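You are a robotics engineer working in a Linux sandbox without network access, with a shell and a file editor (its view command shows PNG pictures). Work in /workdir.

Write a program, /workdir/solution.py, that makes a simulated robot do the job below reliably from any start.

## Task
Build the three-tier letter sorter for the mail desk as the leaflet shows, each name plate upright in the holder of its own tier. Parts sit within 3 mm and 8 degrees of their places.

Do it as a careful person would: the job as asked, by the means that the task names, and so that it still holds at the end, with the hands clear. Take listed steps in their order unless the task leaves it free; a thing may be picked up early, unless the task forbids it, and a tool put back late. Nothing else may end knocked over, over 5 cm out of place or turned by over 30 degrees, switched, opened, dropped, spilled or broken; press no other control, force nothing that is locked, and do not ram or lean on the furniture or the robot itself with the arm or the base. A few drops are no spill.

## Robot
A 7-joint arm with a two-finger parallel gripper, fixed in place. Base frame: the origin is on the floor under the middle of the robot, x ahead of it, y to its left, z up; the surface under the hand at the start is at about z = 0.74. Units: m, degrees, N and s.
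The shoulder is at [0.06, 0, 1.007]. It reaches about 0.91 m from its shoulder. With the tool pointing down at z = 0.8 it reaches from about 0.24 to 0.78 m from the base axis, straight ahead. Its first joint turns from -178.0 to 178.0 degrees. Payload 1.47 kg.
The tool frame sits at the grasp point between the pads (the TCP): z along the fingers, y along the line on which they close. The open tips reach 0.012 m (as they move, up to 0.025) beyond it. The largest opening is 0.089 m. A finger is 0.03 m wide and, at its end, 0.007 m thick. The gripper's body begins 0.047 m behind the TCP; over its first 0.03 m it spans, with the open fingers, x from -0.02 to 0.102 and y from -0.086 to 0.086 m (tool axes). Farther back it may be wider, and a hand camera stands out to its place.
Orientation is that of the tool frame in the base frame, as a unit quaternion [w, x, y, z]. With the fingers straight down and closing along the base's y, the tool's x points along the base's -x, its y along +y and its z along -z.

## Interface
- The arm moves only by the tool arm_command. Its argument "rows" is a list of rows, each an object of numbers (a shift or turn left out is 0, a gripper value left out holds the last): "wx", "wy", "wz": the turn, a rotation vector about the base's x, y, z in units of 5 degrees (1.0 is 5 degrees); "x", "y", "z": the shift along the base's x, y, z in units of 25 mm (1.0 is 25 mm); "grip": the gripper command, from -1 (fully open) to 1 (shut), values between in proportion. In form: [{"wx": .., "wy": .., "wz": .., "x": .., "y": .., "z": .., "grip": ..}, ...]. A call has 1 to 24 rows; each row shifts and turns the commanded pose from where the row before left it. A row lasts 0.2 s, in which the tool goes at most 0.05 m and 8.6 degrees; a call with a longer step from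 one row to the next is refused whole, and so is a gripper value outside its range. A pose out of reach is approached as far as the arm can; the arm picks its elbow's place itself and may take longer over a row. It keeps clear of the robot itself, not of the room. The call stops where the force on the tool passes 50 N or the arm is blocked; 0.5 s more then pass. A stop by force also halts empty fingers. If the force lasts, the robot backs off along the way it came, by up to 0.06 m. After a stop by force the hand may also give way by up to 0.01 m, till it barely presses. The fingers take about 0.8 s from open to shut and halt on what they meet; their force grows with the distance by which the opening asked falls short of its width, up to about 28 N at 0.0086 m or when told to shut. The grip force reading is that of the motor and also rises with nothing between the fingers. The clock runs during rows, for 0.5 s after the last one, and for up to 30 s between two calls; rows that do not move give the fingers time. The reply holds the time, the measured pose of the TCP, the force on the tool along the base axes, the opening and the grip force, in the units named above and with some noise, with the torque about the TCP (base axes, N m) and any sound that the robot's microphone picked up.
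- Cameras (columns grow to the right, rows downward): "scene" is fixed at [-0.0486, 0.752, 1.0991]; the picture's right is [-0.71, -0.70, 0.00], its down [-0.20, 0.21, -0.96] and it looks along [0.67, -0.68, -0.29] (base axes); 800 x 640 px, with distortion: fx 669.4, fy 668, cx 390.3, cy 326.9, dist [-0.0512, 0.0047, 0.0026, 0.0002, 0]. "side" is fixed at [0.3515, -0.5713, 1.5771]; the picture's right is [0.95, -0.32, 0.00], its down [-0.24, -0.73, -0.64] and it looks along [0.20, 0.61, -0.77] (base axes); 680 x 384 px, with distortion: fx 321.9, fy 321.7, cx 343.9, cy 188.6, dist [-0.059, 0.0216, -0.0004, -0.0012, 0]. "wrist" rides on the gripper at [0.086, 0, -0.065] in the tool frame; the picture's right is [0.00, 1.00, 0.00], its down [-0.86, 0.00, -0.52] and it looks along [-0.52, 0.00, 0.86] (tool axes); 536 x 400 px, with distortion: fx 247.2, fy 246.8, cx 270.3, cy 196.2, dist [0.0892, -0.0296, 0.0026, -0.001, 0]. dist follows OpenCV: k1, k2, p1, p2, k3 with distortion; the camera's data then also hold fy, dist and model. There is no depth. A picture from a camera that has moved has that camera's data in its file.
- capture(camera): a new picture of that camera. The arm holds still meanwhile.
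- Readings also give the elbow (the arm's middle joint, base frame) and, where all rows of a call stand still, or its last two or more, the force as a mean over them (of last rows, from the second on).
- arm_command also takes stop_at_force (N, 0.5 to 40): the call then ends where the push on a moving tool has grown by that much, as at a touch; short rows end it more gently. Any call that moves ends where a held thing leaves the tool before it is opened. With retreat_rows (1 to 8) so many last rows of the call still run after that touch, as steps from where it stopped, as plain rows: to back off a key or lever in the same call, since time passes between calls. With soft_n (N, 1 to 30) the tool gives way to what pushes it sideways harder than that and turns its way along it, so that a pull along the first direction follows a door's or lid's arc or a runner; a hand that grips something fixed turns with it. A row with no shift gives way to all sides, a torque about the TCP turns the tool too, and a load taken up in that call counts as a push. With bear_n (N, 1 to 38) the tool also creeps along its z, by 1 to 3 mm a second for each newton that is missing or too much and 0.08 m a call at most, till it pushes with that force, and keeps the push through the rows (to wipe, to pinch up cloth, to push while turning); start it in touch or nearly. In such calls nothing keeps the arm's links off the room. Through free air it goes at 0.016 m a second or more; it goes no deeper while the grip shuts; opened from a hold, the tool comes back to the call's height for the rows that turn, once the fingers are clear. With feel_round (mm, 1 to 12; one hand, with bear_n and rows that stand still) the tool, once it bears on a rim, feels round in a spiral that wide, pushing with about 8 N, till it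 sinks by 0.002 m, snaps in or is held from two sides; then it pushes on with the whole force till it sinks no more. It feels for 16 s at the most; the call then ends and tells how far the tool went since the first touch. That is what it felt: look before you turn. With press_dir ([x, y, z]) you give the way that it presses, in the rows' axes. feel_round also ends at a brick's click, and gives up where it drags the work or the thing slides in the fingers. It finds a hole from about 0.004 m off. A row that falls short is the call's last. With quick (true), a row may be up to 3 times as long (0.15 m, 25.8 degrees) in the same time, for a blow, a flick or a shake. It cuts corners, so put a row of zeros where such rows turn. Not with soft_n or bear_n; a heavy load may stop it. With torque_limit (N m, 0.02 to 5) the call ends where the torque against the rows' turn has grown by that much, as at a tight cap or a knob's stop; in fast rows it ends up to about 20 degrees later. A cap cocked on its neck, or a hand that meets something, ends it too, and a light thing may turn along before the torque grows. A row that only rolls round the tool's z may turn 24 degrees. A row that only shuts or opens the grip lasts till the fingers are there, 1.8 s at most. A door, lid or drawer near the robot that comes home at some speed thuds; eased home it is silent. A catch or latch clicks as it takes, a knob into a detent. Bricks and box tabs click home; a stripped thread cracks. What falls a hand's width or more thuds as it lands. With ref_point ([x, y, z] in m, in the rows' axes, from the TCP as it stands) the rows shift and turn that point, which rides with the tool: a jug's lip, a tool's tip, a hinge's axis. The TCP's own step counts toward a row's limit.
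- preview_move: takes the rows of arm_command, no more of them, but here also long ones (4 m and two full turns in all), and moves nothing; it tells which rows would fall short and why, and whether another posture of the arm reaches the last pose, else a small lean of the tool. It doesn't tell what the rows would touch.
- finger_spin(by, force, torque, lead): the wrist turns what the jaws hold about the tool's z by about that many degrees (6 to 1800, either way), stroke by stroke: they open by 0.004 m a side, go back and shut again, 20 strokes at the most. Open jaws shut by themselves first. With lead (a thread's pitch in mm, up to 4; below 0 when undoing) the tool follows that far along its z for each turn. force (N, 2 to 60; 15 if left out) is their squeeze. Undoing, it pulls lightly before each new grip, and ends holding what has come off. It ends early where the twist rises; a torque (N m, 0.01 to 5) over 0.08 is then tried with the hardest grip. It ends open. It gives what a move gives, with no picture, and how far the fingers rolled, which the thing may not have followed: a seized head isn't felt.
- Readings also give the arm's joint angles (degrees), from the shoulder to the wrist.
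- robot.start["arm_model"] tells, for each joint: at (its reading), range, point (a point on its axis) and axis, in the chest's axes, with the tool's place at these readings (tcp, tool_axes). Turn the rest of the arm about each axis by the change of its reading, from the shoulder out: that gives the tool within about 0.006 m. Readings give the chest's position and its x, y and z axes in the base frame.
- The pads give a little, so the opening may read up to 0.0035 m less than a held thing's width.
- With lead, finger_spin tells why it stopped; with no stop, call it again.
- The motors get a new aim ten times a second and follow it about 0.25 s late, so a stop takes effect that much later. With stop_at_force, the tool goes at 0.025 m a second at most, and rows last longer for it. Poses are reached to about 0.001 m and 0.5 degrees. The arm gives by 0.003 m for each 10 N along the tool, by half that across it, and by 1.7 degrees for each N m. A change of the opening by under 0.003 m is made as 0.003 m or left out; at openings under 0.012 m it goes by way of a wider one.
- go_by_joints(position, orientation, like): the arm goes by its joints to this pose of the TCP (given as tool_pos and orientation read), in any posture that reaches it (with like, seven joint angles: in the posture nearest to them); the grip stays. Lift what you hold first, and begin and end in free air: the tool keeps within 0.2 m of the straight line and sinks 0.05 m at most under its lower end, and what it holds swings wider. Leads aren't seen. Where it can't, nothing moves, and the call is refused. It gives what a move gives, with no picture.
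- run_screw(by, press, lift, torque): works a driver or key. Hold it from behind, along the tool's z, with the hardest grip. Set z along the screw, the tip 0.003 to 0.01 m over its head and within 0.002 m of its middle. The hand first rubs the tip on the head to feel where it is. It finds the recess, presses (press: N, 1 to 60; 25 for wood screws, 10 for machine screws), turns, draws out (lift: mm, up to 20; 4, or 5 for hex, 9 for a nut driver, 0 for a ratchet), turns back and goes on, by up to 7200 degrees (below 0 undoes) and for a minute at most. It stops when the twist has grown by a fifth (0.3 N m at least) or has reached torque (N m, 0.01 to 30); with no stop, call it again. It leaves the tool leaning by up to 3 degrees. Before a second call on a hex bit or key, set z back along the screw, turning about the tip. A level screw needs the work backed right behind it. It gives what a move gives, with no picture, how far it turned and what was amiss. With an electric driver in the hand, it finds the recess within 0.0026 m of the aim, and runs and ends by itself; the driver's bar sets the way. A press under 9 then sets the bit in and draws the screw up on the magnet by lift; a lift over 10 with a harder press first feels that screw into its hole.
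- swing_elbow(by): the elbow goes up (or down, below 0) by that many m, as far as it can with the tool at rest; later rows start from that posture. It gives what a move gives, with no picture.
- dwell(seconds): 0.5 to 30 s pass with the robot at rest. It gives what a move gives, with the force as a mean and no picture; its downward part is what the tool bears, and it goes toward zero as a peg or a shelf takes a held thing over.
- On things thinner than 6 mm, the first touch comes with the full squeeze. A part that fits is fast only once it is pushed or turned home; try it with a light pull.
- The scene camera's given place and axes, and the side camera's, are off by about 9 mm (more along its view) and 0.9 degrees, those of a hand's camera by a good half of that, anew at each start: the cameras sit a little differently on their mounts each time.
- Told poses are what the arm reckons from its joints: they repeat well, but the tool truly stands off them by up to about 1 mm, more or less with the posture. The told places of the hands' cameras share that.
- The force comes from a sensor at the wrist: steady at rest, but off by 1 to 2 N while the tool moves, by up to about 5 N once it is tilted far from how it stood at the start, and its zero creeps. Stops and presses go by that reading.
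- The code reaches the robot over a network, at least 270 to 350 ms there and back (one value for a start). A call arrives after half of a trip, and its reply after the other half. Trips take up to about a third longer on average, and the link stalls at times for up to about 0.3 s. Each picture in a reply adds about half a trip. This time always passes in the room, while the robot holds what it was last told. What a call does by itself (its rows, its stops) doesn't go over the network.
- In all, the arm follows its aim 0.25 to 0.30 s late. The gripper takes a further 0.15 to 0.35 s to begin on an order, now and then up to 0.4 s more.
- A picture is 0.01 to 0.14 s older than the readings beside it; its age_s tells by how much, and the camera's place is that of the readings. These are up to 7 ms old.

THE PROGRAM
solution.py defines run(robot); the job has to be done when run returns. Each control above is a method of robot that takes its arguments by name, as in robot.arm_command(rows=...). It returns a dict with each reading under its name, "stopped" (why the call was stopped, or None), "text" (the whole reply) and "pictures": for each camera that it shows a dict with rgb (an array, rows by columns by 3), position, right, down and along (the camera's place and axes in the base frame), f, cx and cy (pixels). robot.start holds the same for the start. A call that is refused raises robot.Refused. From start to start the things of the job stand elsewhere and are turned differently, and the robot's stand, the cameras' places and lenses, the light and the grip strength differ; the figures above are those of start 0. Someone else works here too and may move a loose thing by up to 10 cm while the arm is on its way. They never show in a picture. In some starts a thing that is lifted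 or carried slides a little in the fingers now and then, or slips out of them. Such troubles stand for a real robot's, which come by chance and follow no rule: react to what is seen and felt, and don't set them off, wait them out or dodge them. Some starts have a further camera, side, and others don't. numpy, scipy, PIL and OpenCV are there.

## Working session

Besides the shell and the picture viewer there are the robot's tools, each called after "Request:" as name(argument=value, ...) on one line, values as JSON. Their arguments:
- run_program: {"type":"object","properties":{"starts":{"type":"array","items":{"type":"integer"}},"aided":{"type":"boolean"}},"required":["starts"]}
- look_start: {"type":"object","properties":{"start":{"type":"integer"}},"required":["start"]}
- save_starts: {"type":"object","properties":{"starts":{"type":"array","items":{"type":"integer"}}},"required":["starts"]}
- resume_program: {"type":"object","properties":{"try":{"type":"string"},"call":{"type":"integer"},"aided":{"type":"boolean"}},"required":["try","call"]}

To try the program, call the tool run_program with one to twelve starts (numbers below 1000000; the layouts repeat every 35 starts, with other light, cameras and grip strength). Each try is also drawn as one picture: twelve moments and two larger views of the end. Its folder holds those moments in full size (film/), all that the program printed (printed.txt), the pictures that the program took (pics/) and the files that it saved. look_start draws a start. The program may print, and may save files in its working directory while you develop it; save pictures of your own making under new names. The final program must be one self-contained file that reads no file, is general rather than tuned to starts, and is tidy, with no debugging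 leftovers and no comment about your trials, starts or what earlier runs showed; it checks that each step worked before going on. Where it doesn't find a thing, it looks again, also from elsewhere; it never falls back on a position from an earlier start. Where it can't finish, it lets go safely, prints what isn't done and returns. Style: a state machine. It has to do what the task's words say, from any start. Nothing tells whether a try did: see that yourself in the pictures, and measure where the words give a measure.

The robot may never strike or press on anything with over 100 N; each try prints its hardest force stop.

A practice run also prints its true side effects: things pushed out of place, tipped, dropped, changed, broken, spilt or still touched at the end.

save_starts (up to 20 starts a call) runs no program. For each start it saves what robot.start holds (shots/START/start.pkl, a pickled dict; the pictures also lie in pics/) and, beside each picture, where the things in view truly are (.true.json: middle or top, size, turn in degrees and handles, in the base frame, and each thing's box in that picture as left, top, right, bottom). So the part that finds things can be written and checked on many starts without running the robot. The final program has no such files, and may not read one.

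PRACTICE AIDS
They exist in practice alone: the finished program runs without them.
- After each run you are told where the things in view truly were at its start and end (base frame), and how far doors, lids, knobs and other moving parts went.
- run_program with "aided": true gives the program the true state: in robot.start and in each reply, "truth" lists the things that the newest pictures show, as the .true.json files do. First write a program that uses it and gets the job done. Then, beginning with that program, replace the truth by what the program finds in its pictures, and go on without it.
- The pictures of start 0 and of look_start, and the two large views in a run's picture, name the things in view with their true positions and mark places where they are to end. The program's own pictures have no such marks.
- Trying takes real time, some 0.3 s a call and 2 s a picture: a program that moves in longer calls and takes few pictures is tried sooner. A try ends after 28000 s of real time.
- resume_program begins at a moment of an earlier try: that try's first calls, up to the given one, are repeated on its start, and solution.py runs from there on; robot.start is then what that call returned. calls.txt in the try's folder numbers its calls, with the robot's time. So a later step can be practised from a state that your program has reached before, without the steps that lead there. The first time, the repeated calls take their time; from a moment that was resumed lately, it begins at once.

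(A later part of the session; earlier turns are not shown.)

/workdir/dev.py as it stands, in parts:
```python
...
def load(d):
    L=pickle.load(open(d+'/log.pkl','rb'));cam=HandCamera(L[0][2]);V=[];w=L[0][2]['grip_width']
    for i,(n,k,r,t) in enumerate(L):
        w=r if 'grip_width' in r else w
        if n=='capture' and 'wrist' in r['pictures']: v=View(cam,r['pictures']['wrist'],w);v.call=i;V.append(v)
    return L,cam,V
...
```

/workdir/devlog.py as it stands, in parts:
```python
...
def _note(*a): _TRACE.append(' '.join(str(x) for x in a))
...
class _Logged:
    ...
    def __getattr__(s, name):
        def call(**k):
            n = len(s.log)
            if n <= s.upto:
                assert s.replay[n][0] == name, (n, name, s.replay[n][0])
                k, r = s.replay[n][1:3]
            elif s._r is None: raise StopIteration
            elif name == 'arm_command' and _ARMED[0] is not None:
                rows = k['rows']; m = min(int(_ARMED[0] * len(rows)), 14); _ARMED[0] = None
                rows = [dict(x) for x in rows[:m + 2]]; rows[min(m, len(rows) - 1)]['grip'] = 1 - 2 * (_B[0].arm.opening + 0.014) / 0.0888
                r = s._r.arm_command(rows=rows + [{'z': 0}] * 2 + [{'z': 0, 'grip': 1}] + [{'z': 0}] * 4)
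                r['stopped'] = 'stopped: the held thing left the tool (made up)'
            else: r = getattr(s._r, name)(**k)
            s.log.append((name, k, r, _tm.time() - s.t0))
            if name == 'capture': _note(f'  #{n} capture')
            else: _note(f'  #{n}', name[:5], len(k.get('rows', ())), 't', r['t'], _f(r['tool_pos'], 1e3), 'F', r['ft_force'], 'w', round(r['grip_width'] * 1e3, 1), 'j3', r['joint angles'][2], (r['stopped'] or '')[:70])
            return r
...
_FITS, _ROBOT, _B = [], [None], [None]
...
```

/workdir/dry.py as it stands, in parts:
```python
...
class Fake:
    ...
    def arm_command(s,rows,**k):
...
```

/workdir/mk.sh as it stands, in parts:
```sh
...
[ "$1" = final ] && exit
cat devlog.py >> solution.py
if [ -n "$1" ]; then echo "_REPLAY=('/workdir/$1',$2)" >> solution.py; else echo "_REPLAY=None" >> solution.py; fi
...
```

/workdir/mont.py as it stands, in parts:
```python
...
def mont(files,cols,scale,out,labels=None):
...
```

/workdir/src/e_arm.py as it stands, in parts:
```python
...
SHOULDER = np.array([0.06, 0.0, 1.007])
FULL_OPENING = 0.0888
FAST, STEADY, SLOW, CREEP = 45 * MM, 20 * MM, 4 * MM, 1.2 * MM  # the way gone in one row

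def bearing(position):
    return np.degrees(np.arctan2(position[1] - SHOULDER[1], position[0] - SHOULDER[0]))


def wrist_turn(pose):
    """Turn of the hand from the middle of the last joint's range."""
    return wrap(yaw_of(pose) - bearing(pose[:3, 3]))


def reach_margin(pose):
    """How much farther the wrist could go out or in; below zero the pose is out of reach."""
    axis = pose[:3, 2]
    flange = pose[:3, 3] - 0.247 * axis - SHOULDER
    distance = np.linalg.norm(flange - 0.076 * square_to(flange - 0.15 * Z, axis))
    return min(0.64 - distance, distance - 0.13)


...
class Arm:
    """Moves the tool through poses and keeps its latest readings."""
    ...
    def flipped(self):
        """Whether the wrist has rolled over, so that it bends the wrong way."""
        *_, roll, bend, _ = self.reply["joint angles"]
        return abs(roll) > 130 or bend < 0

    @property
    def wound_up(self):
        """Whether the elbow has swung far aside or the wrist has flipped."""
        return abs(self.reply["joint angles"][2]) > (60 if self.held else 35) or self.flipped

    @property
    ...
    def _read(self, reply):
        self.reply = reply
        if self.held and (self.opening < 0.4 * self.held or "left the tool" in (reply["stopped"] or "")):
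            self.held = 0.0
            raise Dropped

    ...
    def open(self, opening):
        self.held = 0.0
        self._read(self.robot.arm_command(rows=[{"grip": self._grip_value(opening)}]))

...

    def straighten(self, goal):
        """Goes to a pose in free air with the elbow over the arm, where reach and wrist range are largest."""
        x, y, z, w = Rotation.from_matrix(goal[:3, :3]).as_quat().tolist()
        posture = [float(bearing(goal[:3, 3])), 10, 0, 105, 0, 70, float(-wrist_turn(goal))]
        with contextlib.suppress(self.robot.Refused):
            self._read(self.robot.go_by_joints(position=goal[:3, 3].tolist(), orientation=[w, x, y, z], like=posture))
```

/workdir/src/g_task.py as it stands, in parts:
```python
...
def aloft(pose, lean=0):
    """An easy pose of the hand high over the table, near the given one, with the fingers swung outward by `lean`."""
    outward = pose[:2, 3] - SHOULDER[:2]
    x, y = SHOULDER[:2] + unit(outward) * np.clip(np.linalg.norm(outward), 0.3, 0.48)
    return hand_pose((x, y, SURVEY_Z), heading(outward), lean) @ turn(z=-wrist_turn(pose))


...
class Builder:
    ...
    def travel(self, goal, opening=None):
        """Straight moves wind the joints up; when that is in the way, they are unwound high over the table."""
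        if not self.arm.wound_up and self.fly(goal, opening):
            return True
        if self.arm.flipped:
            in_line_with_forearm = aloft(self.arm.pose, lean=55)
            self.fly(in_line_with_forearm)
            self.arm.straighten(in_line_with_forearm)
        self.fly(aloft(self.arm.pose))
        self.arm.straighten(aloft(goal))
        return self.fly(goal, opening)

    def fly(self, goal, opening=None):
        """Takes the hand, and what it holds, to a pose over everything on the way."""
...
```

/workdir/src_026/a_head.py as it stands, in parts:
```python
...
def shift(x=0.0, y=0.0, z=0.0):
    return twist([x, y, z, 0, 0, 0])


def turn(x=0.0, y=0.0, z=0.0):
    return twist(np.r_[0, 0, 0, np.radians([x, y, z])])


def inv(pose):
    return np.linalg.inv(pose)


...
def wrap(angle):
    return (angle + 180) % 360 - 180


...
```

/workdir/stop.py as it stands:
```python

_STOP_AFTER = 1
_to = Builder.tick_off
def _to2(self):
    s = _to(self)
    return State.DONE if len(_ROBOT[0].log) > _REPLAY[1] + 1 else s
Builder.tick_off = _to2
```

Request:
resume_program(try="026_start123", call=113, aided=true)

```text
start 123: the program ran to its end; ended at 875 s after 145 calls; force stops 0; side effects: sorter riser0 on the floor; picture: runs/027_start123/film.png
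truly, at the start (base frame, m): black letter tier middle [0.548, 0.016, 0.76], turned -91.0 degrees; blue letter tier middle [0.527, 0.264, 0.768], turned -90.0 degrees; tier riser middle [0.455, 0.438, 0.786], turned -90.0 degrees; tier riser middle [0.51, 0.438, 0.786], turned -90.0 degrees; tier riser middle [0.565, 0.438, 0.786], turned -90.0 degrees; tier riser middle [0.62, 0.438, 0.786], turned -90.0 degrees; carrying hoop middle [0.358, 0.26, 0.781], turned 0.0 degrees; red name plate middle [0.358, 0.428, 0.763], turned -90.0 degrees; yellow name plate middle [0.403, 0.428, 0.763], turned -90.0 degrees; white letter tier middle [0.527, -0.224, 0.768], turned -90.0 degrees; tier riser middle [0.455, -0.398, 0.786], turned -90.0 degrees; tier riser middle [0.51, -0.398, 0.786], turned -90.0 degrees; tier riser middle [0.565, -0.398, 0.786], turned -90.0 degrees; tier riser middle [0.62, -0.398, 0.786], turned -90.0 degrees; carrying hoop middle [0.358, -0.22, 0.781], turned 0.0 degrees; green name plate middle [0.375, -0.388, 0.763], turned -90.0 degrees
truly, at the end (base frame, m): black letter tier middle [0.549, 0.017, 0.76], turned -91.0 degrees; blue letter tier middle [0.527, 0.264, 0.768], turned -90.0 degrees; tier riser middle [0.727, -0.018, 0.008], turned -142.0 degrees; tier riser middle [0.642, 0.108, 0.8], turned -61.0 degrees; tier riser middle [0.565, 0.438, 0.786], turned -90.0 degrees; tier riser middle [0.62, 0.438, 0.786], turned -90.0 degrees; carrying hoop middle [0.358, 0.26, 0.781], turned 0.0 degrees; red name plate middle [0.429, 0.02, 0.759], turned -91.0 degrees; yellow name plate middle [0.403, 0.428, 0.763], turned -90.0 degrees; white letter tier middle [0.527, -0.224, 0.768], turned -90.0 degrees; tier riser middle [0.455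, -0.398, 0.786], turned -90.0 degrees; tier riser middle [0.51, -0.398, 0.786], turned -90.0 degrees; tier riser middle [0.565, -0.398, 0.786], turned -90.0 degrees; tier riser middle [0.62, -0.398, 0.786], turned -90.0 degrees; carrying hoop middle [0.358, -0.22, 0.781], turned 0.0 degrees; green name plate middle [0.375, -0.388, 0.763], turned -90.0 degrees
Setback: the riser has slipped out of the fingers.
Setback: the riser has to be taken afresh.
Setback: the riser did not get over its seat.
Setback: the riser did not get over its seat.
Setback: the riser has slipped out of the fingers.
Setback: the riser was not found again.
```

```bash
cd /workdir; awk '/#113 /{f=1} f' runs/027_start123/trace.txt | head -50 | cut -c1-200; python - <<'E'
import pickle,numpy as np
L=pickle.load(open('runs/027_start123/log.pkl','rb'))
for n in range(112,135):
    name,k,r,_=L[n]
    if name!='capture': print(n,name,len(k.get('rows',())),r['joint angles'],r['orientation'],(r['stopped'] or '')[:60])
E
```

```text
  #113 arm_c 4 t 339.0 [560.5   5.1 796.3] F [0.3, 1.0, -2.0] w 14.7 j3 -41.4 
AIM riser onto the black tier [after call 113]
  #114 arm_c 13 t 372.4 [ 540.1    5.  1130.2] F [-0.3, 0.1, -0.9] w 14.7 j3 -42.6 
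  #115 arm_c 12 t 375.2 [ 540.3    4.9 1130.3] F [0.2, -0.3, -0.8] w 14.7 j3 -117.8 
  #116 arm_c 24 t 377.2 [ 551.5   21.1 1094.6] F [0.0, 0.1, -0.6] w 14.7 j3 -162.0 
!! the riser did not get over its seat
AIM riser onto the black tier [after call 116]
  #117 arm_c 12 t 381.3 [ 540.2   20.2 1128.5] F [-0.1, 0.3, -0.7] w 14.7 j3 -39.7 
  #118 arm_c 12 t 384.1 [ 539.4   20.2 1130.1] F [0.5, 0.0, -0.8] w 14.7 j3 -124.3 
  #119 arm_c 19 t 386.0 [ 550.4   28.1 1098. ] F [-0.1, -0.3, -0.7] w 14.7 j3 -160.5 
!! the riser did not get over its seat
AIM riser onto the black tier [after call 119]
  #120 arm_c 12 t 390.1 [ 539.4   27.1 1128.2] F [0.0, -0.1, -0.9] w 14.7 j3 -40.3 
  #121 arm_c 12 t 392.9 [ 539.3   27.1 1129.6] F [0.1, -0.8, -0.5] w 14.7 j3 -126.0 
  #122 arm_c 24 t 394.7 [ 546.7   37.2 1102.4] F [0.4, 0.1, -0.3] w 0.0 j3 -162.1 stopped in row 4: the held thing left the tool; the commanded pose is 
LOST riser onto the black tier [after call 122]
  #123 arm_c 1 t 396.4 [ 547.    37.  1102.2] F [0.4, 0.2, -0.1] w 26.9 j3 -161.9 
  #124 arm_c 4 t 397.4 [ 545.7   36.6 1105.2] F [0.3, 0.1, -0.7] w 26.9 j3 -161.6 
!! the riser has slipped out of the fingers
SEARCH riser onto the black tier [after call 124]
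  #125 arm_c 13 t 398.6 [ 544.8   37.  1106.8] F [0.3, -0.1, -0.8] w 26.9 j3 -161.2 
  #126 go_by 0 t 403.6 [ 539.1   35.4 1130.2] F [-0.2, -0.3, -0.1] w 26.9 j3 30.8 
  #127 arm_c 12 t 406.9 [ 537.9   36.  1130.2] F [0.1, -0.1, -0.6] w 26.9 j3 46.8 
  #128 go_by 0 t 409.7 [ 517.3  -58.3 1130.5] F [0.6, -0.4, -0.4] w 26.9 j3 3.4 
  #129 arm_c 8 t 413.0 [516.5 -58.3 965.1] F [0.2, -0.3, -0.5] w 88.8 j3 2.4 
  #130 capture
  #131 arm_c 22 t 418.8 [644.7  47.1 964.9] F [0.3, 0.0, -0.9] w 88.8 j3 13.0 
  #132 capture
  #133 arm_c 22 t 424.6 [500.4 131.9 965. ] F [0.4, 0.0, -0.6] w 88.8 j3 23.8 
  #134 capture
    follow_stack n=1450 s=0.62 d [-0.3  0.1 -0.1  0.  -0.   0. ] at [554.1  17.  740.1] -1.3
    found None
  #135 arm_c 24 t 440.2 [ 569.9  -15.  1110.2] F [-0.3, -0.7, 0.0] w 88.8 j3 7.2 
  #136 arm_c 11 t 443.2 [586.6 -49.9 876.5] F [-0.3, -0.4, -0.3] w 88.8 j3 4.4 
  #137 capture
  #138 arm_c 21 t 448.8 [632.9  81.6 874.8] F [-0.1, 0.0, -1.0] w 88.8 j3 15.4 
  #139 capture
  #140 arm_c 11 t 452.4 [570.1 135.1 876.1] F [-0.1, -0.1, -0.9] w 88.8 j3 25.8 
  #141 capture
    follow_stack n=1341 s=0.59 d [ 0.3  0.1  0.1  0.1 -0.   0. ] at [554.4  17.1 740.2] -1.2
    found None
  #142 arm_c 24 t 466.8 [ 626.2    3.7 1046.8] F [-0.2, -0.3, -0.1] w 88.8 j3 3.7 
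  #143 arm_c 10 t 469.6 [642.8 -36.6 967.3] F [0.0, -0.2, -0.6] w 88.8 j3 -3.4 
  #144 capture
  #145 arm_c 20 t 475.0 [677.6  40.8 944.8] F [-0.2, -0.4, -0.2] w 88.8 j3 14.7 
  #146 capture
  #147 arm_c 20 t 480.4 [ 623.5  131.6 1000.9] F [0.1, -0.2, -0.3] w 88.8 j3 34.7 
  #148 capture
    follow_stack n=1422 s=0.64 d [-0.2  0.1  0.2  0.  -0.   0. ] at [553.9  17.1 740.3] -1.3
    found None
112 arm_command 1 [58.8, 61.5, -41.1, 98.5, 150.3, -35.6, -60.8] [0.219, 0.781, -0.442, 0.382] 
113 arm_command 4 [58.9, 57.4, -41.4, 99.8, 148.8, -37.2, -62.1] [0.219, 0.782, -0.442, 0.382] 
114 arm_command 13 [70.9, -28.5, -42.6, 120.7, 116.4, -41.0, -62.5] [-0.232, 0.772, -0.436, 0.4] 
115 arm_command 12 [153.9, -36.3, -117.8, 51.9, 144.0, -94.8, -113.5] [-0.051, 0.913, -0.394, 0.09] 
116 arm_command 24 [172.8, -38.3, -162.0, 41.7, 174.6, -94.9, -144.9] [-0.067, 0.965, -0.253, 0.035] 
117 arm_command 12 [63.3, -22.6, -39.7, 115.7, 132.1, -37.0, -104.3] [-0.135, 0.867, -0.226, 0.424] 
118 arm_command 12 [158.4, -35.1, -124.3, 50.5, 147.9, -94.5, -140.8] [-0.029, 0.98, -0.171, 0.095] 
119 arm_command 19 [175.3, -37.3, -160.5, 42.8, 168.9, -94.7, -143.0] [-0.028, 0.968, -0.244, 0.051] 
120 arm_command 12 [65.0, -22.5, -40.3, 115.3, 132.2, -37.7, -105.1] [-0.133, 0.871, -0.216, 0.421] 
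121 arm_command 12 [160.0, -35.0, -126.0, 50.2, 148.7, -94.5, -141.3] [-0.028, 0.982, -0.164, 0.093] 
122 arm_command 24 [175.7, -36.4, -162.1, 43.2, 172.4, -94.6, -165.8] [-0.038, 0.997, -0.049, 0.054] stopped in row 4: the held thing left the tool; the commande
123 arm_command 1 [175.6, -36.4, -161.9, 43.3, 172.2, -94.5, -165.7] [-0.038, 0.997, -0.049, 0.054] 
124 arm_command 4 [175.5, -36.4, -161.6, 42.8, 172.1, -95.1, -165.7] [-0.038, 0.997, -0.05, 0.054] 
125 arm_command 13 [175.0, -35.1, -161.2, 44.6, 172.3, -94.0, -165.6] [-0.04, 0.996, -0.05, 0.06] 
126 go_by_joints 0 [-26.8, -35.6, 30.8, 142.6, 50.1, 18.3, -27.3] [-0.055, 0.887, -0.043, 0.456] 
127 arm_command 12 [-41.5, 2.1, 46.8, 88.4, -1.2, 89.9, 6.8] [-0.004, 1.0, -0.013, 0.001] 
128 go_by_joints 0 [-10.8, -2.0, 3.4, 92.3, 0.1, 89.7, 98.1] [0.0, -0.605, 0.796, 0.0] 
129 arm_command 8 [-11.0, -1.7, 2.4, 119.4, 3.4, 62.1, 95.0] [0.02, -0.606, 0.795, 0.017] 
131 arm_command 22 [-5.3, 26.3, 13.0, 82.2, -5.7, 75.3, 3.3] [0.0, 0.999, 0.042, -0.028] 
133 arm_command 22 [-6.0, -1.8, 23.8, 119.2, -2.4, 62.4, -96.1] [0.019, 0.537, 0.843, -0.015] 
```

```bash
cd /workdir; python - <<'E'
s=open('devlog.py').read()
s=s.replace("""            else: r = getattr(s._r, name)(**k)
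""","""            else:
                try: r = getattr(s._r, name)(**k)
                except s.Refused as e: _note('  REFUSED', name, str(e)[:400]); raise
""")
open('devlog.py','w').write(s)
E
grep -l "go_by" runs/02[0-6]*/trace.txt | while read f; do grep go_by $f | awk -v f=$f '{for(i=1;i<=NF;i++) if($i=="w" && $(i+1)<16) print f, $1, $(i+1)}'; done | head
cat > solution.py <<'E'
import numpy as np
from scipy.spatial.transform import Rotation as R
def run(robot):
    r=robot.start
    print(r['joint angles'],r['tool_pos'])
    r=robot.arm_command(rows=[{'z':1.6}]*4)
    print(r['joint angles'],r['tool_pos'],r['grip_width'])
    p=r['tool_pos'];q=r['orientation']
    for like in ([0,10,0,105,0,70,50],[58,57,-41,100,-31,37,118],[58,57,-41,100,-31,37,-240]):
        try:
            r=robot.go_by_joints(position=list(p),orientation=list(q),like=like);print('ok',r['joint angles'],r['text'][:300]);break
        except robot.Refused as e: print('refused',like,e)
    print([ (j['range']) for j in robot.start.get('arm_model',{}).get('joints',[])] if isinstance(robot.start.get('arm_model'),dict) else robot.start.get('arm_model'))
E
python - <<'E'
import pickle
L=pickle.load(open('/workdir/runs/027_start123/log.pkl','rb'));print(L[0][2]['arm_model'])
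E
```

```text
runs/021_start99/trace.txt #147 15.0
runs/021_start99/trace.txt #316 15.0
runs/021_start99/trace.txt #384 15.0
runs/021_start99/trace.txt #487 15.0
runs/025_start120/trace.txt #111 14.8
{'at': [-43.13, -7.06, 17.34, 104.91, 2.26, 81.81, 153.97], 'range': [[-175.0, 175.0], [-116.0, 118.0], [-175.0, 175.0], [-3.0, 181.0], [-175.0, 175.0], [-95.0, 178.0], [-175.0, 175.0]], 'point': [[0.06, 0.0, 0.0], [0.06, 0.0, 0.0], [0.0337, 0.0246, 0.2908], [0.0807, 0.002, 0.2969], [0.396, -0.15, 0.3249], [0.396, -0.15, 0.3249], [0.4643, -0.1834, 0.2279]], 'axis': [[0.0, 0.0, 1.0], [0.6837, 0.7298, 0.0], [-0.0896, 0.084, 0.9924], [0.4367, 0.8989, -0.0366], [0.8881, -0.4372, -0.1421], [0.442, 0.897, 0.0025], [0.0014, 0.002, -1.0]], 'slides': [False, False, False, False, False, False, False], 'tcp': [0.4646, -0.1831, 0.0781], 'tool_axes': [[-1.0, 0.0035, -0.0014], [0.0035, 1.0, 0.0021], [0.0014, 0.002, -1.0]]}
```

Request:
resume_program(try="026_start123", call=113)

```text
start 123: the program ran to its end; ended at 349 s after 3 calls; force stops 0; side effects: sorter riser0 is still touched; picture: runs/028_start123/film.png
truly, at the start (base frame, m): black letter tier middle [0.548, 0.016, 0.76], turned -91.0 degrees; blue letter tier middle [0.527, 0.264, 0.768], turned -90.0 degrees; tier riser middle [0.455, 0.438, 0.786], turned -90.0 degrees; tier riser middle [0.51, 0.438, 0.786], turned -90.0 degrees; tier riser middle [0.565, 0.438, 0.786], turned -90.0 degrees; tier riser middle [0.62, 0.438, 0.786], turned -90.0 degrees; carrying hoop middle [0.358, 0.26, 0.781], turned 0.0 degrees; red name plate middle [0.358, 0.428, 0.763], turned -90.0 degrees; yellow name plate middle [0.403, 0.428, 0.763], turned -90.0 degrees; white letter tier middle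 [0.527, -0.224, 0.768], turned -90.0 degrees; tier riser middle [0.455, -0.398, 0.786], turned -90.0 degrees; tier riser middle [0.51, -0.398, 0.786], turned -90.0 degrees; tier riser middle [0.565, -0.398, 0.786], turned -90.0 degrees; tier riser middle [0.62, -0.398, 0.786], turned -90.0 degrees; carrying hoop middle [0.358, -0.22, 0.781], turned 0.0 degrees; green name plate middle [0.375, -0.388, 0.763], turned -90.0 degrees
truly, at the end (base frame, m): black letter tier middle [0.549, 0.017, 0.76], turned -91.0 degrees; blue letter tier middle [0.527, 0.264, 0.768], turned -90.0 degrees; tier riser middle [0.569, -0.009, 0.935], turned -149.0 degrees; tier riser middle [0.51, 0.438, 0.786], turned -90.0 degrees; tier riser middle [0.565, 0.438, 0.786], turned -90.0 degrees; tier riser middle [0.62, 0.438, 0.786], turned -90.0 degrees; carrying hoop middle [0.358, 0.26, 0.781], turned 0.0 degrees; red name plate middle [0.429, 0.019, 0.759], turned -91.0 degrees; yellow name plate middle [0.403, 0.428, 0.763], turned -90.0 degrees; white letter tier middle [0.527, -0.224, 0.768], turned -90.0 degrees; tier riser middle [0.455, -0.398, 0.786], turned -90.0 degrees; tier riser middle [0.51, -0.398, 0.786], turned -90.0 degrees; tier riser middle [0.565, -0.398, 0.786], turned -90.0 degrees; tier riser middle [0.62, -0.398, 0.786], turned -90.0 degrees; carrying hoop middle [0.358, -0.22, 0.781], turned 0.0 degrees; green name plate middle [0.375, -0.388, 0.763], turned -90.0 degrees
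[58.9, 57.4, -41.4, 99.8, 148.8, -37.2, -62.1] [0.5606, 0.005, 0.7964]
[59.4, 37.2, -44.8, 97.5, 145.3, -51.4, -76.8] [0.5609, 0.0054, 0.9562] 0.0147
refused [0, 10, 0, 105, 0, 70, 50] it found no way there; nothing moved
ok [89.9, 7.7, -73.4, 128.3, -58.7, 53.2, 115.1] t: 349.0
tool_pos: [0.5613, 0.0057, 0.956]
orientation: [0.223, 0.782, -0.441, 0.38]
ft_force: [0.4, 0.4, -1.8]
wrist_torque: [-0.21, -0.04, -0.09]
grip_width: 0.0147
gripper_force: 26.2
joint angles: [89.9, 7.7, -73.4, 128.3, -58.7, 53.2, 115.1]
elbow: [0.11, 0.0539, 1.2951]
chest position: [-0.000
[]
```

```bash
cd /workdir; python - <<'E'
def sub(f,a,b):
    s=open(f).read(); assert s.count(a)==1,(f,a,s.count(a)); open(f,'w').write(s.replace(a,b))
sub('src/e_arm.py','''    def straighten(self, goal):
        """Goes to a pose in free air with the elbow over the arm, where reach and wrist range are largest."""
        x, y, z, w = Rotation.from_matrix(goal[:3, :3]).as_quat().tolist()
        posture = [float(bearing(goal[:3, 3])), 10, 0, 105, 0, 70, float(-wrist_turn(goal))]
        with contextlib.suppress(self.robot.Refused):
            self._read(self.robot.go_by_joints(position=goal[:3, 3].tolist(), orientation=[w, x, y, z], like=posture))
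''','''    def _repose(self, goal, posture):
        x, y, z, w = Rotation.from_matrix(goal[:3, :3]).as_quat().tolist()
        with contextlib.suppress(self.robot.Refused):
            self._read(self.robot.go_by_joints(position=goal[:3, 3].tolist(), orientation=[w, x, y, z],
                                               like=[float(angle) for angle in posture]))

    def straighten(self, goal):
        """Goes to a pose in free air with the elbow over the arm, where reach and wrist range are largest."""
        self._repose(goal, (bearing(goal[:3, 3]), 10, 0, 105, 0, 70, -wrist_turn(goal)))

    def unflip(self):
        """Rolls the wrist over by half a turn; the tool ends where it was."""
        *upper_joints, roll, bend, spin = self.reply["joint angles"]
        self._repose(self.pose, (*upper_joints, wrap(roll + 180), -bend, wrap(spin + 180)))
''')
sub('src/e_arm.py','''        *_, roll, bend, _ = self.reply["joint angles"]
        return abs(roll) > 130 or bend < 0
''','''        return self.reply["joint angles"][5] < 0
''')
sub('src/e_arm.py','''        """Whether the elbow has swung far aside or the wrist has flipped."""
        return abs(self.reply["joint angles"][2]) > (60 if self.held else 35) or self.flipped
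''','''        """Whether the elbow has swung far aside or the wrist has rolled far round."""
        _, _, swing, _, roll, _, _ = self.reply["joint angles"]
        return abs(swing) > (60 if self.held else 35) or abs(roll) > 130 or self.flipped
''')
sub('src/g_task.py','''        if self.arm.flipped:
            in_line_with_forearm = aloft(self.arm.pose, lean=55)
            self.fly(in_line_with_forearm)
            self.arm.straighten(in_line_with_forearm)
''','''        for lean in (55, 70, 40):
            if self.arm.flipped:
                self.fly(aloft(self.arm.pose, lean))
                self.arm.unflip()
''')
E
./mk.sh runs/026_start123 113; cat stop.py oldblend.py >> solution.py; python -m py_compile solution.py
```

```text
(no output)
```

Request:
resume_program(try="026_start123", call=113, aided=true)

```text
start 123: the program ran to its end; ended at 447 s after 38 calls; force stops 0; side effects: none; picture: runs/029_start123/film.png
truly, at the start (base frame, m): black letter tier middle [0.548, 0.016, 0.76], turned -91.0 degrees; blue letter tier middle [0.527, 0.264, 0.768], turned -90.0 degrees; tier riser middle [0.455, 0.438, 0.786], turned -90.0 degrees; tier riser middle [0.51, 0.438, 0.786], turned -90.0 degrees; tier riser middle [0.565, 0.438, 0.786], turned -90.0 degrees; tier riser middle [0.62, 0.438, 0.786], turned -90.0 degrees; carrying hoop middle [0.358, 0.26, 0.781], turned 0.0 degrees; red name plate middle [0.358, 0.428, 0.763], turned -90.0 degrees; yellow name plate middle [0.403, 0.428, 0.763], turned -90.0 degrees; white letter tier middle [0.527, -0.224, 0.768], turned -90.0 degrees; tier riser middle [0.455, -0.398, 0.786], turned -90.0 degrees; tier riser middle [0.51, -0.398, 0.786], turned -90.0 degrees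; tier riser middle [0.565, -0.398, 0.786], turned -90.0 degrees; tier riser middle [0.62, -0.398, 0.786], turned -90.0 degrees; carrying hoop middle [0.358, -0.22, 0.781], turned 0.0 degrees; green name plate middle [0.375, -0.388, 0.763], turned -90.0 degrees
truly, at the end (base frame, m): black letter tier middle [0.548, 0.015, 0.76], turned -92.0 degrees; blue letter tier middle [0.527, 0.264, 0.768], turned -90.0 degrees; tier riser middle [0.641, 0.107, 0.8], turned -5.0 degrees; tier riser middle [0.51, 0.438, 0.786], turned -90.0 degrees; tier riser middle [0.565, 0.438, 0.786], turned -90.0 degrees; tier riser middle [0.62, 0.438, 0.786], turned -90.0 degrees; carrying hoop middle [0.358, 0.26, 0.781], turned 0.0 degrees; red name plate middle [0.428, 0.019, 0.759], turned -91.0 degrees; yellow name plate middle [0.403, 0.428, 0.763], turned -90.0 degrees; white letter tier middle [0.527, -0.224, 0.768], turned -90.0 degrees; tier riser middle [0.455, -0.398, 0.786], turned -90.0 degrees; tier riser middle [0.51, -0.398, 0.786], turned -90.0 degrees; tier riser middle [0.565, -0.398, 0.786], turned -90.0 degrees; tier riser middle [0.62, -0.398, 0.786], turned -90.0 degrees; carrying hoop middle [0.358, -0.22, 0.781], turned 0.0 degrees; green name plate middle [0.375, -0.388, 0.763], turned -90.0 degrees
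Setback: the riser has slipped out of the fingers.
Setback: the riser has to be taken afresh.
Setback: the riser did not get over its seat.
Setback: the riser did not get over its seat.
```

```bash
cd /workdir; awk '/#113 /{f=1} f' runs/029_start123/trace.txt | head -60 | cut -c1-170; cat > jj.py <<'E'
import pickle,sys
L=pickle.load(open(f'runs/{sys.argv[1]}/log.pkl','rb'))
for n in range(int(sys.argv[2]),min(len(L),int(sys.argv[3]))):
    name,k,r,_=L[n]
    if name!='capture': print(n,name[:5],len(k.get('rows',())),r['joint angles'],(r['stopped'] or '')[:40])
E
python jj.py 029_start123 113 130
```

```text
  #113 arm_c 4 t 339.0 [560.5   5.1 796.3] F [0.3, 1.0, -2.0] w 14.7 j3 -41.4 
AIM riser onto the black tier [after call 113]
  #114 arm_c 13 t 372.4 [ 540.1    5.  1130.2] F [-0.3, 0.1, -0.9] w 14.7 j3 -42.6 
  REFUSED go_by_joints it found no way there; nothing moved
  #115 arm_c 10 t 375.6 [ 540.3    5.2 1129.8] F [-0.3, 0.3, -0.9] w 14.7 j3 -31.7 
  REFUSED go_by_joints it found no way there; nothing moved
  #116 arm_c 10 t 378.9 [ 539.8    5.4 1129.9] F [0.2, -0.2, -1.0] w 14.7 j3 -66.0 
  REFUSED go_by_joints it found no way there; nothing moved
  #117 arm_c 10 t 381.2 [ 539.8    5.7 1130. ] F [0.1, -0.1, -0.5] w 14.7 j3 -119.6 
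  REFUSED go_by_joints it found no way there; nothing moved
  #118 arm_c 23 t 383.3 [ 549.    17.8 1101.5] F [0.3, -0.2, -0.5] w 14.7 j3 -165.8 
!! the riser did not get over its seat
AIM riser onto the black tier [after call 118]
  #119 arm_c 11 t 385.5 [ 543.7   17.9 1118.5] F [0.0, 0.3, -0.2] w 14.7 j3 -125.2 
  REFUSED go_by_joints it found no way there; nothing moved
  #120 arm_c 9 t 389.5 [ 539.5   18.  1130.2] F [-0.5, 0.1, -1.0] w 14.7 j3 -33.0 
  REFUSED go_by_joints it found no way there; nothing moved
  #121 arm_c 9 t 392.5 [ 539.5   18.  1130.1] F [0.1, 0.4, -0.7] w 14.7 j3 -67.5 
  REFUSED go_by_joints it found no way there; nothing moved
  #122 arm_c 10 t 394.9 [ 539.5   18.3 1129.7] F [0.4, 0.3, -0.6] w 14.7 j3 -120.2 
  REFUSED go_by_joints it found no way there; nothing moved
  #123 arm_c 22 t 396.8 [ 548.9   25.  1101.9] F [0.5, 0.3, -0.9] w 14.7 j3 -158.1 
!! the riser did not get over its seat
AIM riser onto the black tier [after call 123]
  #124 arm_c 11 t 398.9 [ 543.    24.7 1118.6] F [-0.1, 0.1, -1.0] w 14.7 j3 -142.4 
  REFUSED go_by_joints it found no way there; nothing moved
  #125 arm_c 10 t 403.2 [ 539.2   24.7 1129.9] F [-0.1, 0.0, -0.7] w 14.7 j3 -19.1 
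  #126 go_by 0 t 408.4 [ 539.2   24.5 1129.6] F [-0.6, -0.2, -0.7] w 14.7 j3 -35.6 
  #127 arm_c 14 t 412.2 [ 539.2   24.8 1129.9] F [-0.2, -0.1, -0.9] w 14.7 j3 -64.3 
  #128 go_by 0 t 415.3 [ 529.   104.  1130.6] F [0.4, 0.0, -1.0] w 14.7 j3 -16.5 
  #129 arm_c 16 t 419.4 [631.8 125.8 853.7] F [0.5, 0.5, -1.5] w 14.7 j3 -15.5 
  #130 capture
    measure_hold n=78 s=0.62 d [ 0.5 -0.4  0.9 -0.4 -0.3  0. ] at [641.3 107.9 836.5] -151.1
    refit n=217 s=0.65 d [ 0.4 -2.2 -0.9  0.1  0.1 -0.1] at [554.7  14.6 739.3] -1.4
INSERT riser onto the black tier [after call 130]
    goal riser -0.38075 0.88018 0.2834 0.63291 0.69819 0.47461 -0.53598 0.12425 -0.60626 -0.00621 -0.79524 0.81657 0.0 0.0 0.0 1.0
  #131 arm_c 1 t 421.0 [633.1 124.  847.8] F [0.5, 0.2, -1.5] w 14.7 j3 -17.5 
  #132 arm_c 10 t 423.8 [632.9 124.4 833.8] F [0.3, 0.4, -1.4] w 14.7 j3 -17.4 
  #133 arm_c 24 t 429.5 [633.3 126.1 831. ] F [-3.1, 2.0, 5.5] w 14.7 j3 -17.2 
  #134 arm_c 2 t 430.8 [632.  122.9 831.6] F [0.1, 0.3, -1.7] w 14.7 j3 -17.4 
  #135 arm_c 3 t 432.2 [632.3 123.8 835.9] F [0.2, 0.7, -1.5] w 14.7 j3 -17.3 
  #136 arm_c 2 t 433.5 [632.8 124.8 835.5] F [0.1, 0.4, -1.6] w 14.7 j3 -17.2 
  #137 arm_c 24 t 439.1 [632.5 124.4 829. ] F [0.3, 0.2, -1.4] w 14.7 j3 -16.9 
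  #138 arm_c 5 t 440.9 [632.1 124.7 827.3] F [0.2, 0.2, -1.2] w 14.7 j3 -17.0 
  #139 arm_c 14 t 443.8 [632.2 124.7 818.5] F [-0.1, 0.3, -0.8] w 14.7 j3 -16.9 stopped in row 10: the force on the tool changed by as much as was ask
RELEASE riser onto the black tier [after call 139]
  #140 arm_c 1 t 445.2 [632.2 124.7 818.4] F [0.0, 0.8, -1.3] w 26.9 j3 -16.9 
  #141 arm_c 4 t 446.8 [632.3 124.9 868.8] F [0.1, 0.8, -1.6] w 26.9 j3 -16.3 
VERIFY riser onto the black tier [after call 141]
  #142 capture
    verify n=82 s=0.65 d [-0.8  0.   1.4  0.8  0.1  0. ] at [641.4 106.4 800.6] -1.4
TICK_OFF riser onto the black tier [after call 142]
113 arm_c 4 [58.9, 57.4, -41.4, 99.8, 148.8, -37.2, -62.1] 
114 arm_c 13 [70.9, -28.5, -42.6, 120.7, 116.4, -41.0, -62.5] 
115 arm_c 10 [57.8, -32.6, -31.7, 145.8, 70.1, -35.6, -29.0] 
116 arm_c 10 [98.6, -28.4, -66.0, 100.2, 129.8, -59.4, -121.3] 
117 arm_c 10 [155.0, -35.8, -119.6, 51.8, 144.4, -94.8, -145.4] 
118 arm_c 23 [175.5, -36.5, -165.8, 42.7, 173.3, -94.6, -170.4] 
119 arm_c 11 [129.6, -2.9, -125.2, 90.2, 176.6, -53.5, -171.2] 
120 arm_c 9 [60.8, -33.5, -33.0, 146.3, 68.8, -36.5, -67.6] 
121 arm_c 9 [96.0, -23.1, -67.5, 98.7, 137.6, -56.0, -144.0] 
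122 arm_c 10 [156.5, -35.5, -120.2, 52.2, 144.8, -94.5, -159.7] 
123 arm_c 22 [174.9, -36.5, -158.1, 43.8, 165.2, -94.6, -161.7] 
124 arm_c 11 [147.2, -1.6, -142.4, 90.8, 176.6, -52.9, -166.3] 
125 arm_c 10 [42.7, -29.1, -19.1, 147.8, 65.8, -27.3, -55.0] 
126 go_by 0 [33.2, -34.2, -35.6, 140.7, -113.7, 6.7, 105.0] 
127 arm_c 14 [64.5, 4.0, -64.3, 88.0, 3.6, 90.3, 0.4] 
128 go_by 0 [28.6, 2.1, -16.5, 87.7, 0.5, 90.4, -106.5] 
129 arm_c 16 [37.2, 29.5, -15.5, 103.6, -39.7, 51.6, -68.5] 
```

```bash
cd /workdir; python - <<'E'
def sub(f,a,b):
    s=open(f).read(); assert s.count(a)==1,(f,a,s.count(a)); open(f,'w').write(s.replace(a,b))
sub('src/e_arm.py','''        """Rolls the wrist over by half a turn; the tool ends where it was."""
        *upper_joints, roll, bend, spin = self.reply["joint angles"]
        self._repose(self.pose, (*upper_joints, wrap(roll + 180), -bend, wrap(spin + 180)))
''','''        """Brings the hand nearly in line with the forearm, where the wrist can roll over without swinging it."""
        *upper_joints, roll, bend, spin = self.reply["joint angles"]
        wrist = turn(z=-spin) @ shift(-WRIST_OFFSET, 0, -HAND_LENGTH)
        goal = self.pose @ wrist @ turn(y=bend + 8) @ inv(wrist)
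        self._repose(goal, (*upper_joints, roll, -8, spin))
        self._repose(goal, (*upper_joints, wrap(roll + 180), 8, wrap(spin + 180)))
''')
sub('src/e_arm.py','''FULL_OPENING = 0.0888
''','''HAND_LENGTH, WRIST_OFFSET = 0.247, 0.076    # from the TCP to the wrist, along the tool and across it
FULL_OPENING = 0.0888
''')
sub('src/e_arm.py','0.247 * axis','HAND_LENGTH * axis')
sub('src/e_arm.py','0.076 * square_to','WRIST_OFFSET * square_to')
sub('src/g_task.py','''        if not self.arm.wound_up and self.fly(goal, opening):
            return True
        for lean in (55, 70, 40):
            if self.arm.flipped:
                self.fly(aloft(self.arm.pose, lean))
                self.arm.unflip()
''','''        if not self.arm.wound_up and self.fly(goal, opening) and not self.arm.flipped:
            return True
        if self.arm.flipped:
            self.fly(aloft(self.arm.pose, lean=55))
            self.arm.unflip()
''')
E
./mk.sh runs/026_start123 113; cat stop.py oldblend.py >> solution.py; cat >> solution.py <<'E'
Arm.flipped = property(lambda self: len(_ROBOT[0].log) > _REPLAY[1] and self.reply["joint angles"][5] < 0)
E
python -m py_compile solution.py
```

```text
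(no output)
```

Request:
resume_program(try="026_start123", call=113, aided=true)

```text
start 123: the program ran to its end; ended at 407 s after 15 calls; force stops 0; side effects: none; picture: runs/030_start123/film.png
truly, at the start (base frame, m): black letter tier middle [0.548, 0.016, 0.76], turned -91.0 degrees; blue letter tier middle [0.527, 0.264, 0.768], turned -90.0 degrees; tier riser middle [0.455, 0.438, 0.786], turned -90.0 degrees; tier riser middle [0.51, 0.438, 0.786], turned -90.0 degrees; tier riser middle [0.565, 0.438, 0.786], turned -90.0 degrees; tier riser middle [0.62, 0.438, 0.786], turned -90.0 degrees; carrying hoop middle [0.358, 0.26, 0.781], turned 0.0 degrees; red name plate middle [0.358, 0.428, 0.763], turned -90.0 degrees; yellow name plate middle [0.403, 0.428, 0.763], turned -90.0 degrees; white letter tier middle [0.527, -0.224, 0.768], turned -90.0 degrees; tier riser middle [0.455, -0.398, 0.786], turned -90.0 degrees; tier riser middle [0.51, -0.398, 0.786], turned -90.0 degrees; tier riser middle [0.565, -0.398, 0.786], turned -90.0 degrees; tier riser middle [0.62, -0.398, 0.786], turned -90.0 degrees; carrying hoop middle [0.358, -0.22, 0.781], turned 0.0 degrees; green name plate middle [0.375, -0.388, 0.763], turned -90.0 degrees
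truly, at the end (base frame, m): black letter tier middle [0.549, 0.016, 0.76], turned -91.0 degrees; blue letter tier middle [0.527, 0.264, 0.768], turned -90.0 degrees; tier riser middle [0.641, 0.108, 0.8], turned -36.0 degrees; tier riser middle [0.51, 0.438, 0.786], turned -90.0 degrees; tier riser middle [0.565, 0.438, 0.786], turned -90.0 degrees; tier riser middle [0.62, 0.438, 0.786], turned -90.0 degrees; carrying hoop middle [0.358, 0.26, 0.781], turned 0.0 degrees; red name plate middle [0.429, 0.019, 0.759], turned -91.0 degrees; yellow name plate middle [0.403, 0.428, 0.763], turned -90.0 degrees; white letter tier middle [0.527, -0.224, 0.768], turned -90.0 degrees; tier riser middle [0.455, -0.398, 0.786], turned -90.0 degrees; tier riser middle [0.51, -0.398, 0.786], turned -90.0 degrees; tier riser middle [0.565, -0.398, 0.786], turned -90.0 degrees; tier riser middle [0.62, -0.398, 0.786], turned -90.0 degrees; carrying hoop middle [0.358, -0.22, 0.781], turned 0.0 degrees; green name plate middle [0.375, -0.388, 0.763], turned -90.0 degrees
Setback: the riser has slipped out of the fingers.
Setback: the riser has to be taken afresh.
```

```bash
cd /workdir; awk '/#113 /{f=1} f' runs/030_start123/trace.txt | head -14 | cut -c1-170; python jj.py 030_start123 113 121
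```

```text
  #113 arm_c 4 t 339.0 [560.5   5.1 796.3] F [0.3, 1.0, -2.0] w 14.7 j3 -41.4 
AIM riser onto the black tier [after call 113]
  #114 arm_c 13 t 372.4 [ 540.1    5.  1130.2] F [-0.3, 0.1, -0.9] w 14.7 j3 -42.6 
  #115 go_by 0 t 374.2 [ 584.8  130.2 1193.2] F [-1.2, -0.2, -0.6] w 14.7 j3 -40.7 
  #116 go_by 0 t 378.6 [ 584.6  129.8 1193.1] F [-1.0, -0.3, 0.0] w 14.7 j3 -58.5 
  #117 arm_c 16 t 382.9 [ 525.8  115.3 1130.1] F [0.4, 0.1, -0.7] w 14.7 j3 -79.5 
  REFUSED go_by_joints it found no way there; nothing moved
  #118 arm_c 22 t 388.5 [641.8 129.3 853.8] F [0.3, 0.6, -1.7] w 14.7 j3 -116.2 
  #119 capture
    measure_hold n=77 s=0.69 d [-0.1  0.1  1.1 -0.1  0.2  0. ] at [641.3 108.5 836.6] 178.6
    refit n=333 s=0.64 d [-1.2 -1.8 -0.1  0.1 -0.  -0.4] at [553.1  15.  740.1] -1.7
INSERT riser onto the black tier [after call 119]
    goal riser 0.02333 0.99955 -0.01886 0.64134 0.78942 -0.02999 -0.61312 0.12715 -0.61341 -0.00059 -0.78977 0.81743 0.0 0.0 0.0 1.0
  #120 arm_c 1 t 390.1 [641.6 126.8 848.2] F [0.1, 1.0, -1.6] w 14.7 j3 -116.3 
113 arm_c 4 [58.9, 57.4, -41.4, 99.8, 148.8, -37.2, -62.1] 
114 arm_c 13 [70.9, -28.5, -42.6, 120.7, 116.4, -41.0, -62.5] 
115 go_by 0 [68.6, -27.9, -40.7, 122.1, 111.7, -6.8, -57.0] 
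116 go_by 0 [63.2, -25.7, -58.5, 132.9, -63.7, -15.7, 107.4] 
117 arm_c 16 [121.4, -32.7, -79.5, 86.0, -32.5, 99.0, 45.3] 
118 arm_c 22 [170.9, -62.8, -116.2, 71.4, -77.6, 107.3, -37.7] 
120 arm_c 1 [170.4, -63.1, -116.3, 72.1, -77.8, 106.8, -37.4] 
```

```bash
cd /workdir; ls shots | wc -l; ls shots/7 shots/7/pics; cat mont.py | head -20; ls v | head -30
```

```text
35
shots/7:
pics
start.pkl

shots/7/pics:
000_scene.json
000_scene.png
000_scene.true.json
000_side.json
000_side.png
000_side.true.json
000_wrist.json
000_wrist.png
000_wrist.true.json
import cv2,numpy as np,sys
def mont(files,cols,scale,out,labels=None):
    ims=[]
    for i,f in enumerate(files):
        im=cv2.imread(f) if isinstance(f,str) else f
        im=cv2.resize(im,None,fx=scale,fy=scale,interpolation=cv2.INTER_AREA if scale<1 else cv2.INTER_CUBIC)
        if labels: cv2.putText(im,str(labels[i]),(5,20),0,0.6,(0,255,255),2)
        ims.append(im)
    h=max(i.shape[0] for i in ims);w=max(i.shape[1] for i in ims)
    ims=[np.pad(i,((0,h-i.shape[0]),(0,w-i.shape[1]),(0,0))) for i in ims]
    while len(ims)%cols: ims.append(np.zeros_like(ims[0]))
    cv2.imwrite(out,np.vstack([np.hstack(ims[i:i+cols]) for i in range(0,len(ims),cols)]))
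if __name__=='__main__':
    mont(sys.argv[4:],int(sys.argv[1]),float(sys.argv[2]),sys.argv[3],[f.split('/')[-1] for f in sys.argv[4:]])
1.txt
2.txt
a.png
b.png
c.png
```

```bash
cd /workdir; rm -f v/a.png; python - <<'E'
import pickle,glob,cv2,numpy as np
from mont import mont
ims=[];lab=[]
for d in sorted(glob.glob('runs/026_*'))+['runs/025_start120','runs/025_start124','runs/025_start126','runs/025_start127']:
    L=pickle.load(open(d+'/log.pkl','rb'))
    caps=[r for n,k,r,_ in L if n=='capture']
    ims.append(np.ascontiguousarray(caps[1]['pictures']['wrist']['rgb'][:170,100:440,::-1]));lab.append(d[-3:])
mont(ims,4,1.2,'v/a.png',lab)
E
```

```text
(no output)
```

View /workdir/v/a.png

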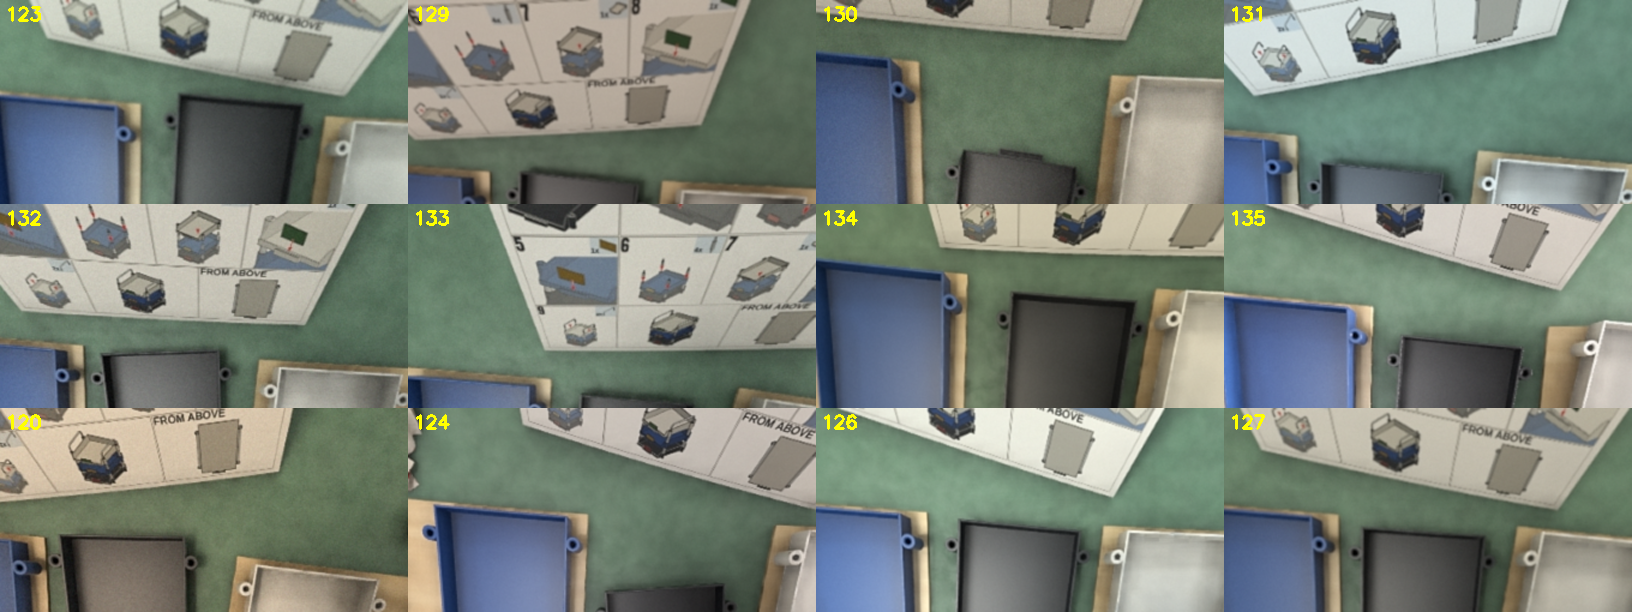

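```bash
cd /workdir; awk 'length>120{print FILENAME":"FNR": "$0}' src/*.py; cat src/*.py > /tmp/all.py; python - <<'E'
import re,ast
s=open('/tmp/all.py').read();t=ast.parse(s)
names=set()
for n in ast.walk(t):
    if isinstance(n,(ast.FunctionDef,ast.ClassDef)): names.add(n.name)
    if isinstance(n,ast.Name) and isinstance(n.ctx,ast.Store): names.add(n.id)
    if isinstance(n,ast.arg): names.add(n.arg)
    if isinstance(n,ast.Attribute) and isinstance(n.ctx,ast.Store): names.add(n.attr)
    if isinstance(n,ast.Import): names|={a.name for a in n.names}
print([n for n in names if len(re.findall(r'\b'+n+r'\b',s))<2])
for f in ast.walk(t):
    if isinstance(f,ast.FunctionDef):
        st={n.id for n in ast.walk(f) if isinstance(n,ast.Name) and isinstance(n.ctx,ast.Store)}|{a.arg for a in f.args.args}
        ld={n.id for n in ast.walk(f) if isinstance(n,ast.Name) and isinstance(n.ctx,ast.Load)}
        if st-ld-{'_','self'}: print(f.name,st-ld)
E
```

```text
src/f_kit.py:52:     righting=[], symmetries=HALF_TURNS, rests=np.array([turn(x=tilt)[2, :3] for tilt in (95, -95)]), tumble=(75, 40, 8, 25),
src/f_kit.py:127:     return [Grip(place @ hand_pose((0, 0, 0), 0, pitch) @ shift(z=-PAD_CENTRE), kind.width, kind.opening, abs(pitch) / 4)
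src/f_kit.py:138:     return [Grip(flip @ hand_pose((0, SKIM - kind.width / 2, z * MM), 90, pitch) @ shift(15 * MM, 0, -tip_reach(width * MM)),
src/f_kit.py:154:             pose = frame_at(centre, sign * across, -Z) @ turn(y=pitch) @ shift(aside * MM, 0, 8 * MM - tip_reach(width * MM))
src/f_kit.py:157:             grips.append(Grip(inv(part.pose) @ shift(z=short) @ pose, width * MM, (width + 12) * MM, cost, False, short > 0))
src/f_kit.py:261:             normals = unit(along[..., 1::-1] * local[..., 2:] - local[..., 1::-1] * along[..., 2:]) * np.float32([-1, 1])
src/f_kit.py:280:     pushed[:, :3, :3] = twist(random.normal(0, 0.17, (len(pushed), 1)) * np.r_[0, 0, 0, Z])[:, :3, :3] @ part.pose[:3, :3]
src/f_kit.py:308:     middle, levers = kind.shape.hull.mean(0), 1.5 * np.sqrt(kind.shape.hull.var(0).sum() - kind.shape.hull.var(0) + 1e-4)
src/f_kit.py:309:     for keep, tries, step, blur in ((2000, 20, 4 * coarse, 3 * coarse), (1500, 20, 3 * coarse, 2 * coarse), (800, 30, 3, 2),
src/f_kit.py:313:         poses = np.repeat(poses[np.argsort(-scores)[:keep]], tries, 0) @ shift(*middle) @ twist(twists) @ shift(*-middle)
src/f_kit.py:335:             result = locate(views, shape, guess, spread(3, 3, 0.3, 0.1, 0.1, 4), grid(span(0.008, 0.001), span(0.008, 0.001)),
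src/f_kit.py:380:             and (any(gap(result.pose, seat) < 0.017 for seat in seats) or not room.engulfs(apply(result.pose, kind.shape.hull), 2 * MM))]
src/g_task.py:150:                 if inside and gap(flat, part.pose) < 3 * MM and part.hull[:, 2].max() < flat[2, 3] + kind.width / 2 + 5 * MM:
src/g_task.py:175:         turned = max(abs(wrist_turn(goal) - wrist_turn(start)), np.degrees(np.linalg.norm(way_between(start, goal)[3:])))
src/g_task.py:312:         self.part = cheapest((np.linalg.norm(part.pose[:2, 3] - SHOULDER[:2]) + (gap(part.pose, next_tier.pose) > 0.3), part)
src/g_task.py:369:         slides = np.outer(np.arange(-3, 15) * MM if kind in (TIERS, RISERS) else (0,), np.r_[-view.tool[2, :3], 0, 0, 0])
src/g_task.py:378:         inward = (0.08 if kind is TIERS else 0 if self.grip.grounded else 0.03) * square_to((tier.pose - goal)[:3, 3], Z)
src/g_task.py:480:             views = [self.view_of(centre, 0.33 if kind is TIERS else 0.26, bearing(centre) + swing, pitch) for swing in swings]
src/g_task.py:484:             seats = [seat for seat in (part.home, self.seat) if not stack and np.linalg.norm((seat[:3, 3] - centre)[:2]) < 0.07]
src/g_task.py:497:         result = locate(views, self.tier.shape, self.tier.pose, spread(3, 3, 0.3, 0.05, 0.05, 2), twists, self.screens(self.tier))
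src/g_task.py:554:         print("The letter sorter is built." if stands else "All steps are done, but the sorter is not where it was built.")
['search', 'take_stock', 'release', 'set_down', 'lost', 'finish', 'probe', 'tick_off', 'numpy', '__str__', 'choose', 'survey', 'inspect', 'give_up']
```

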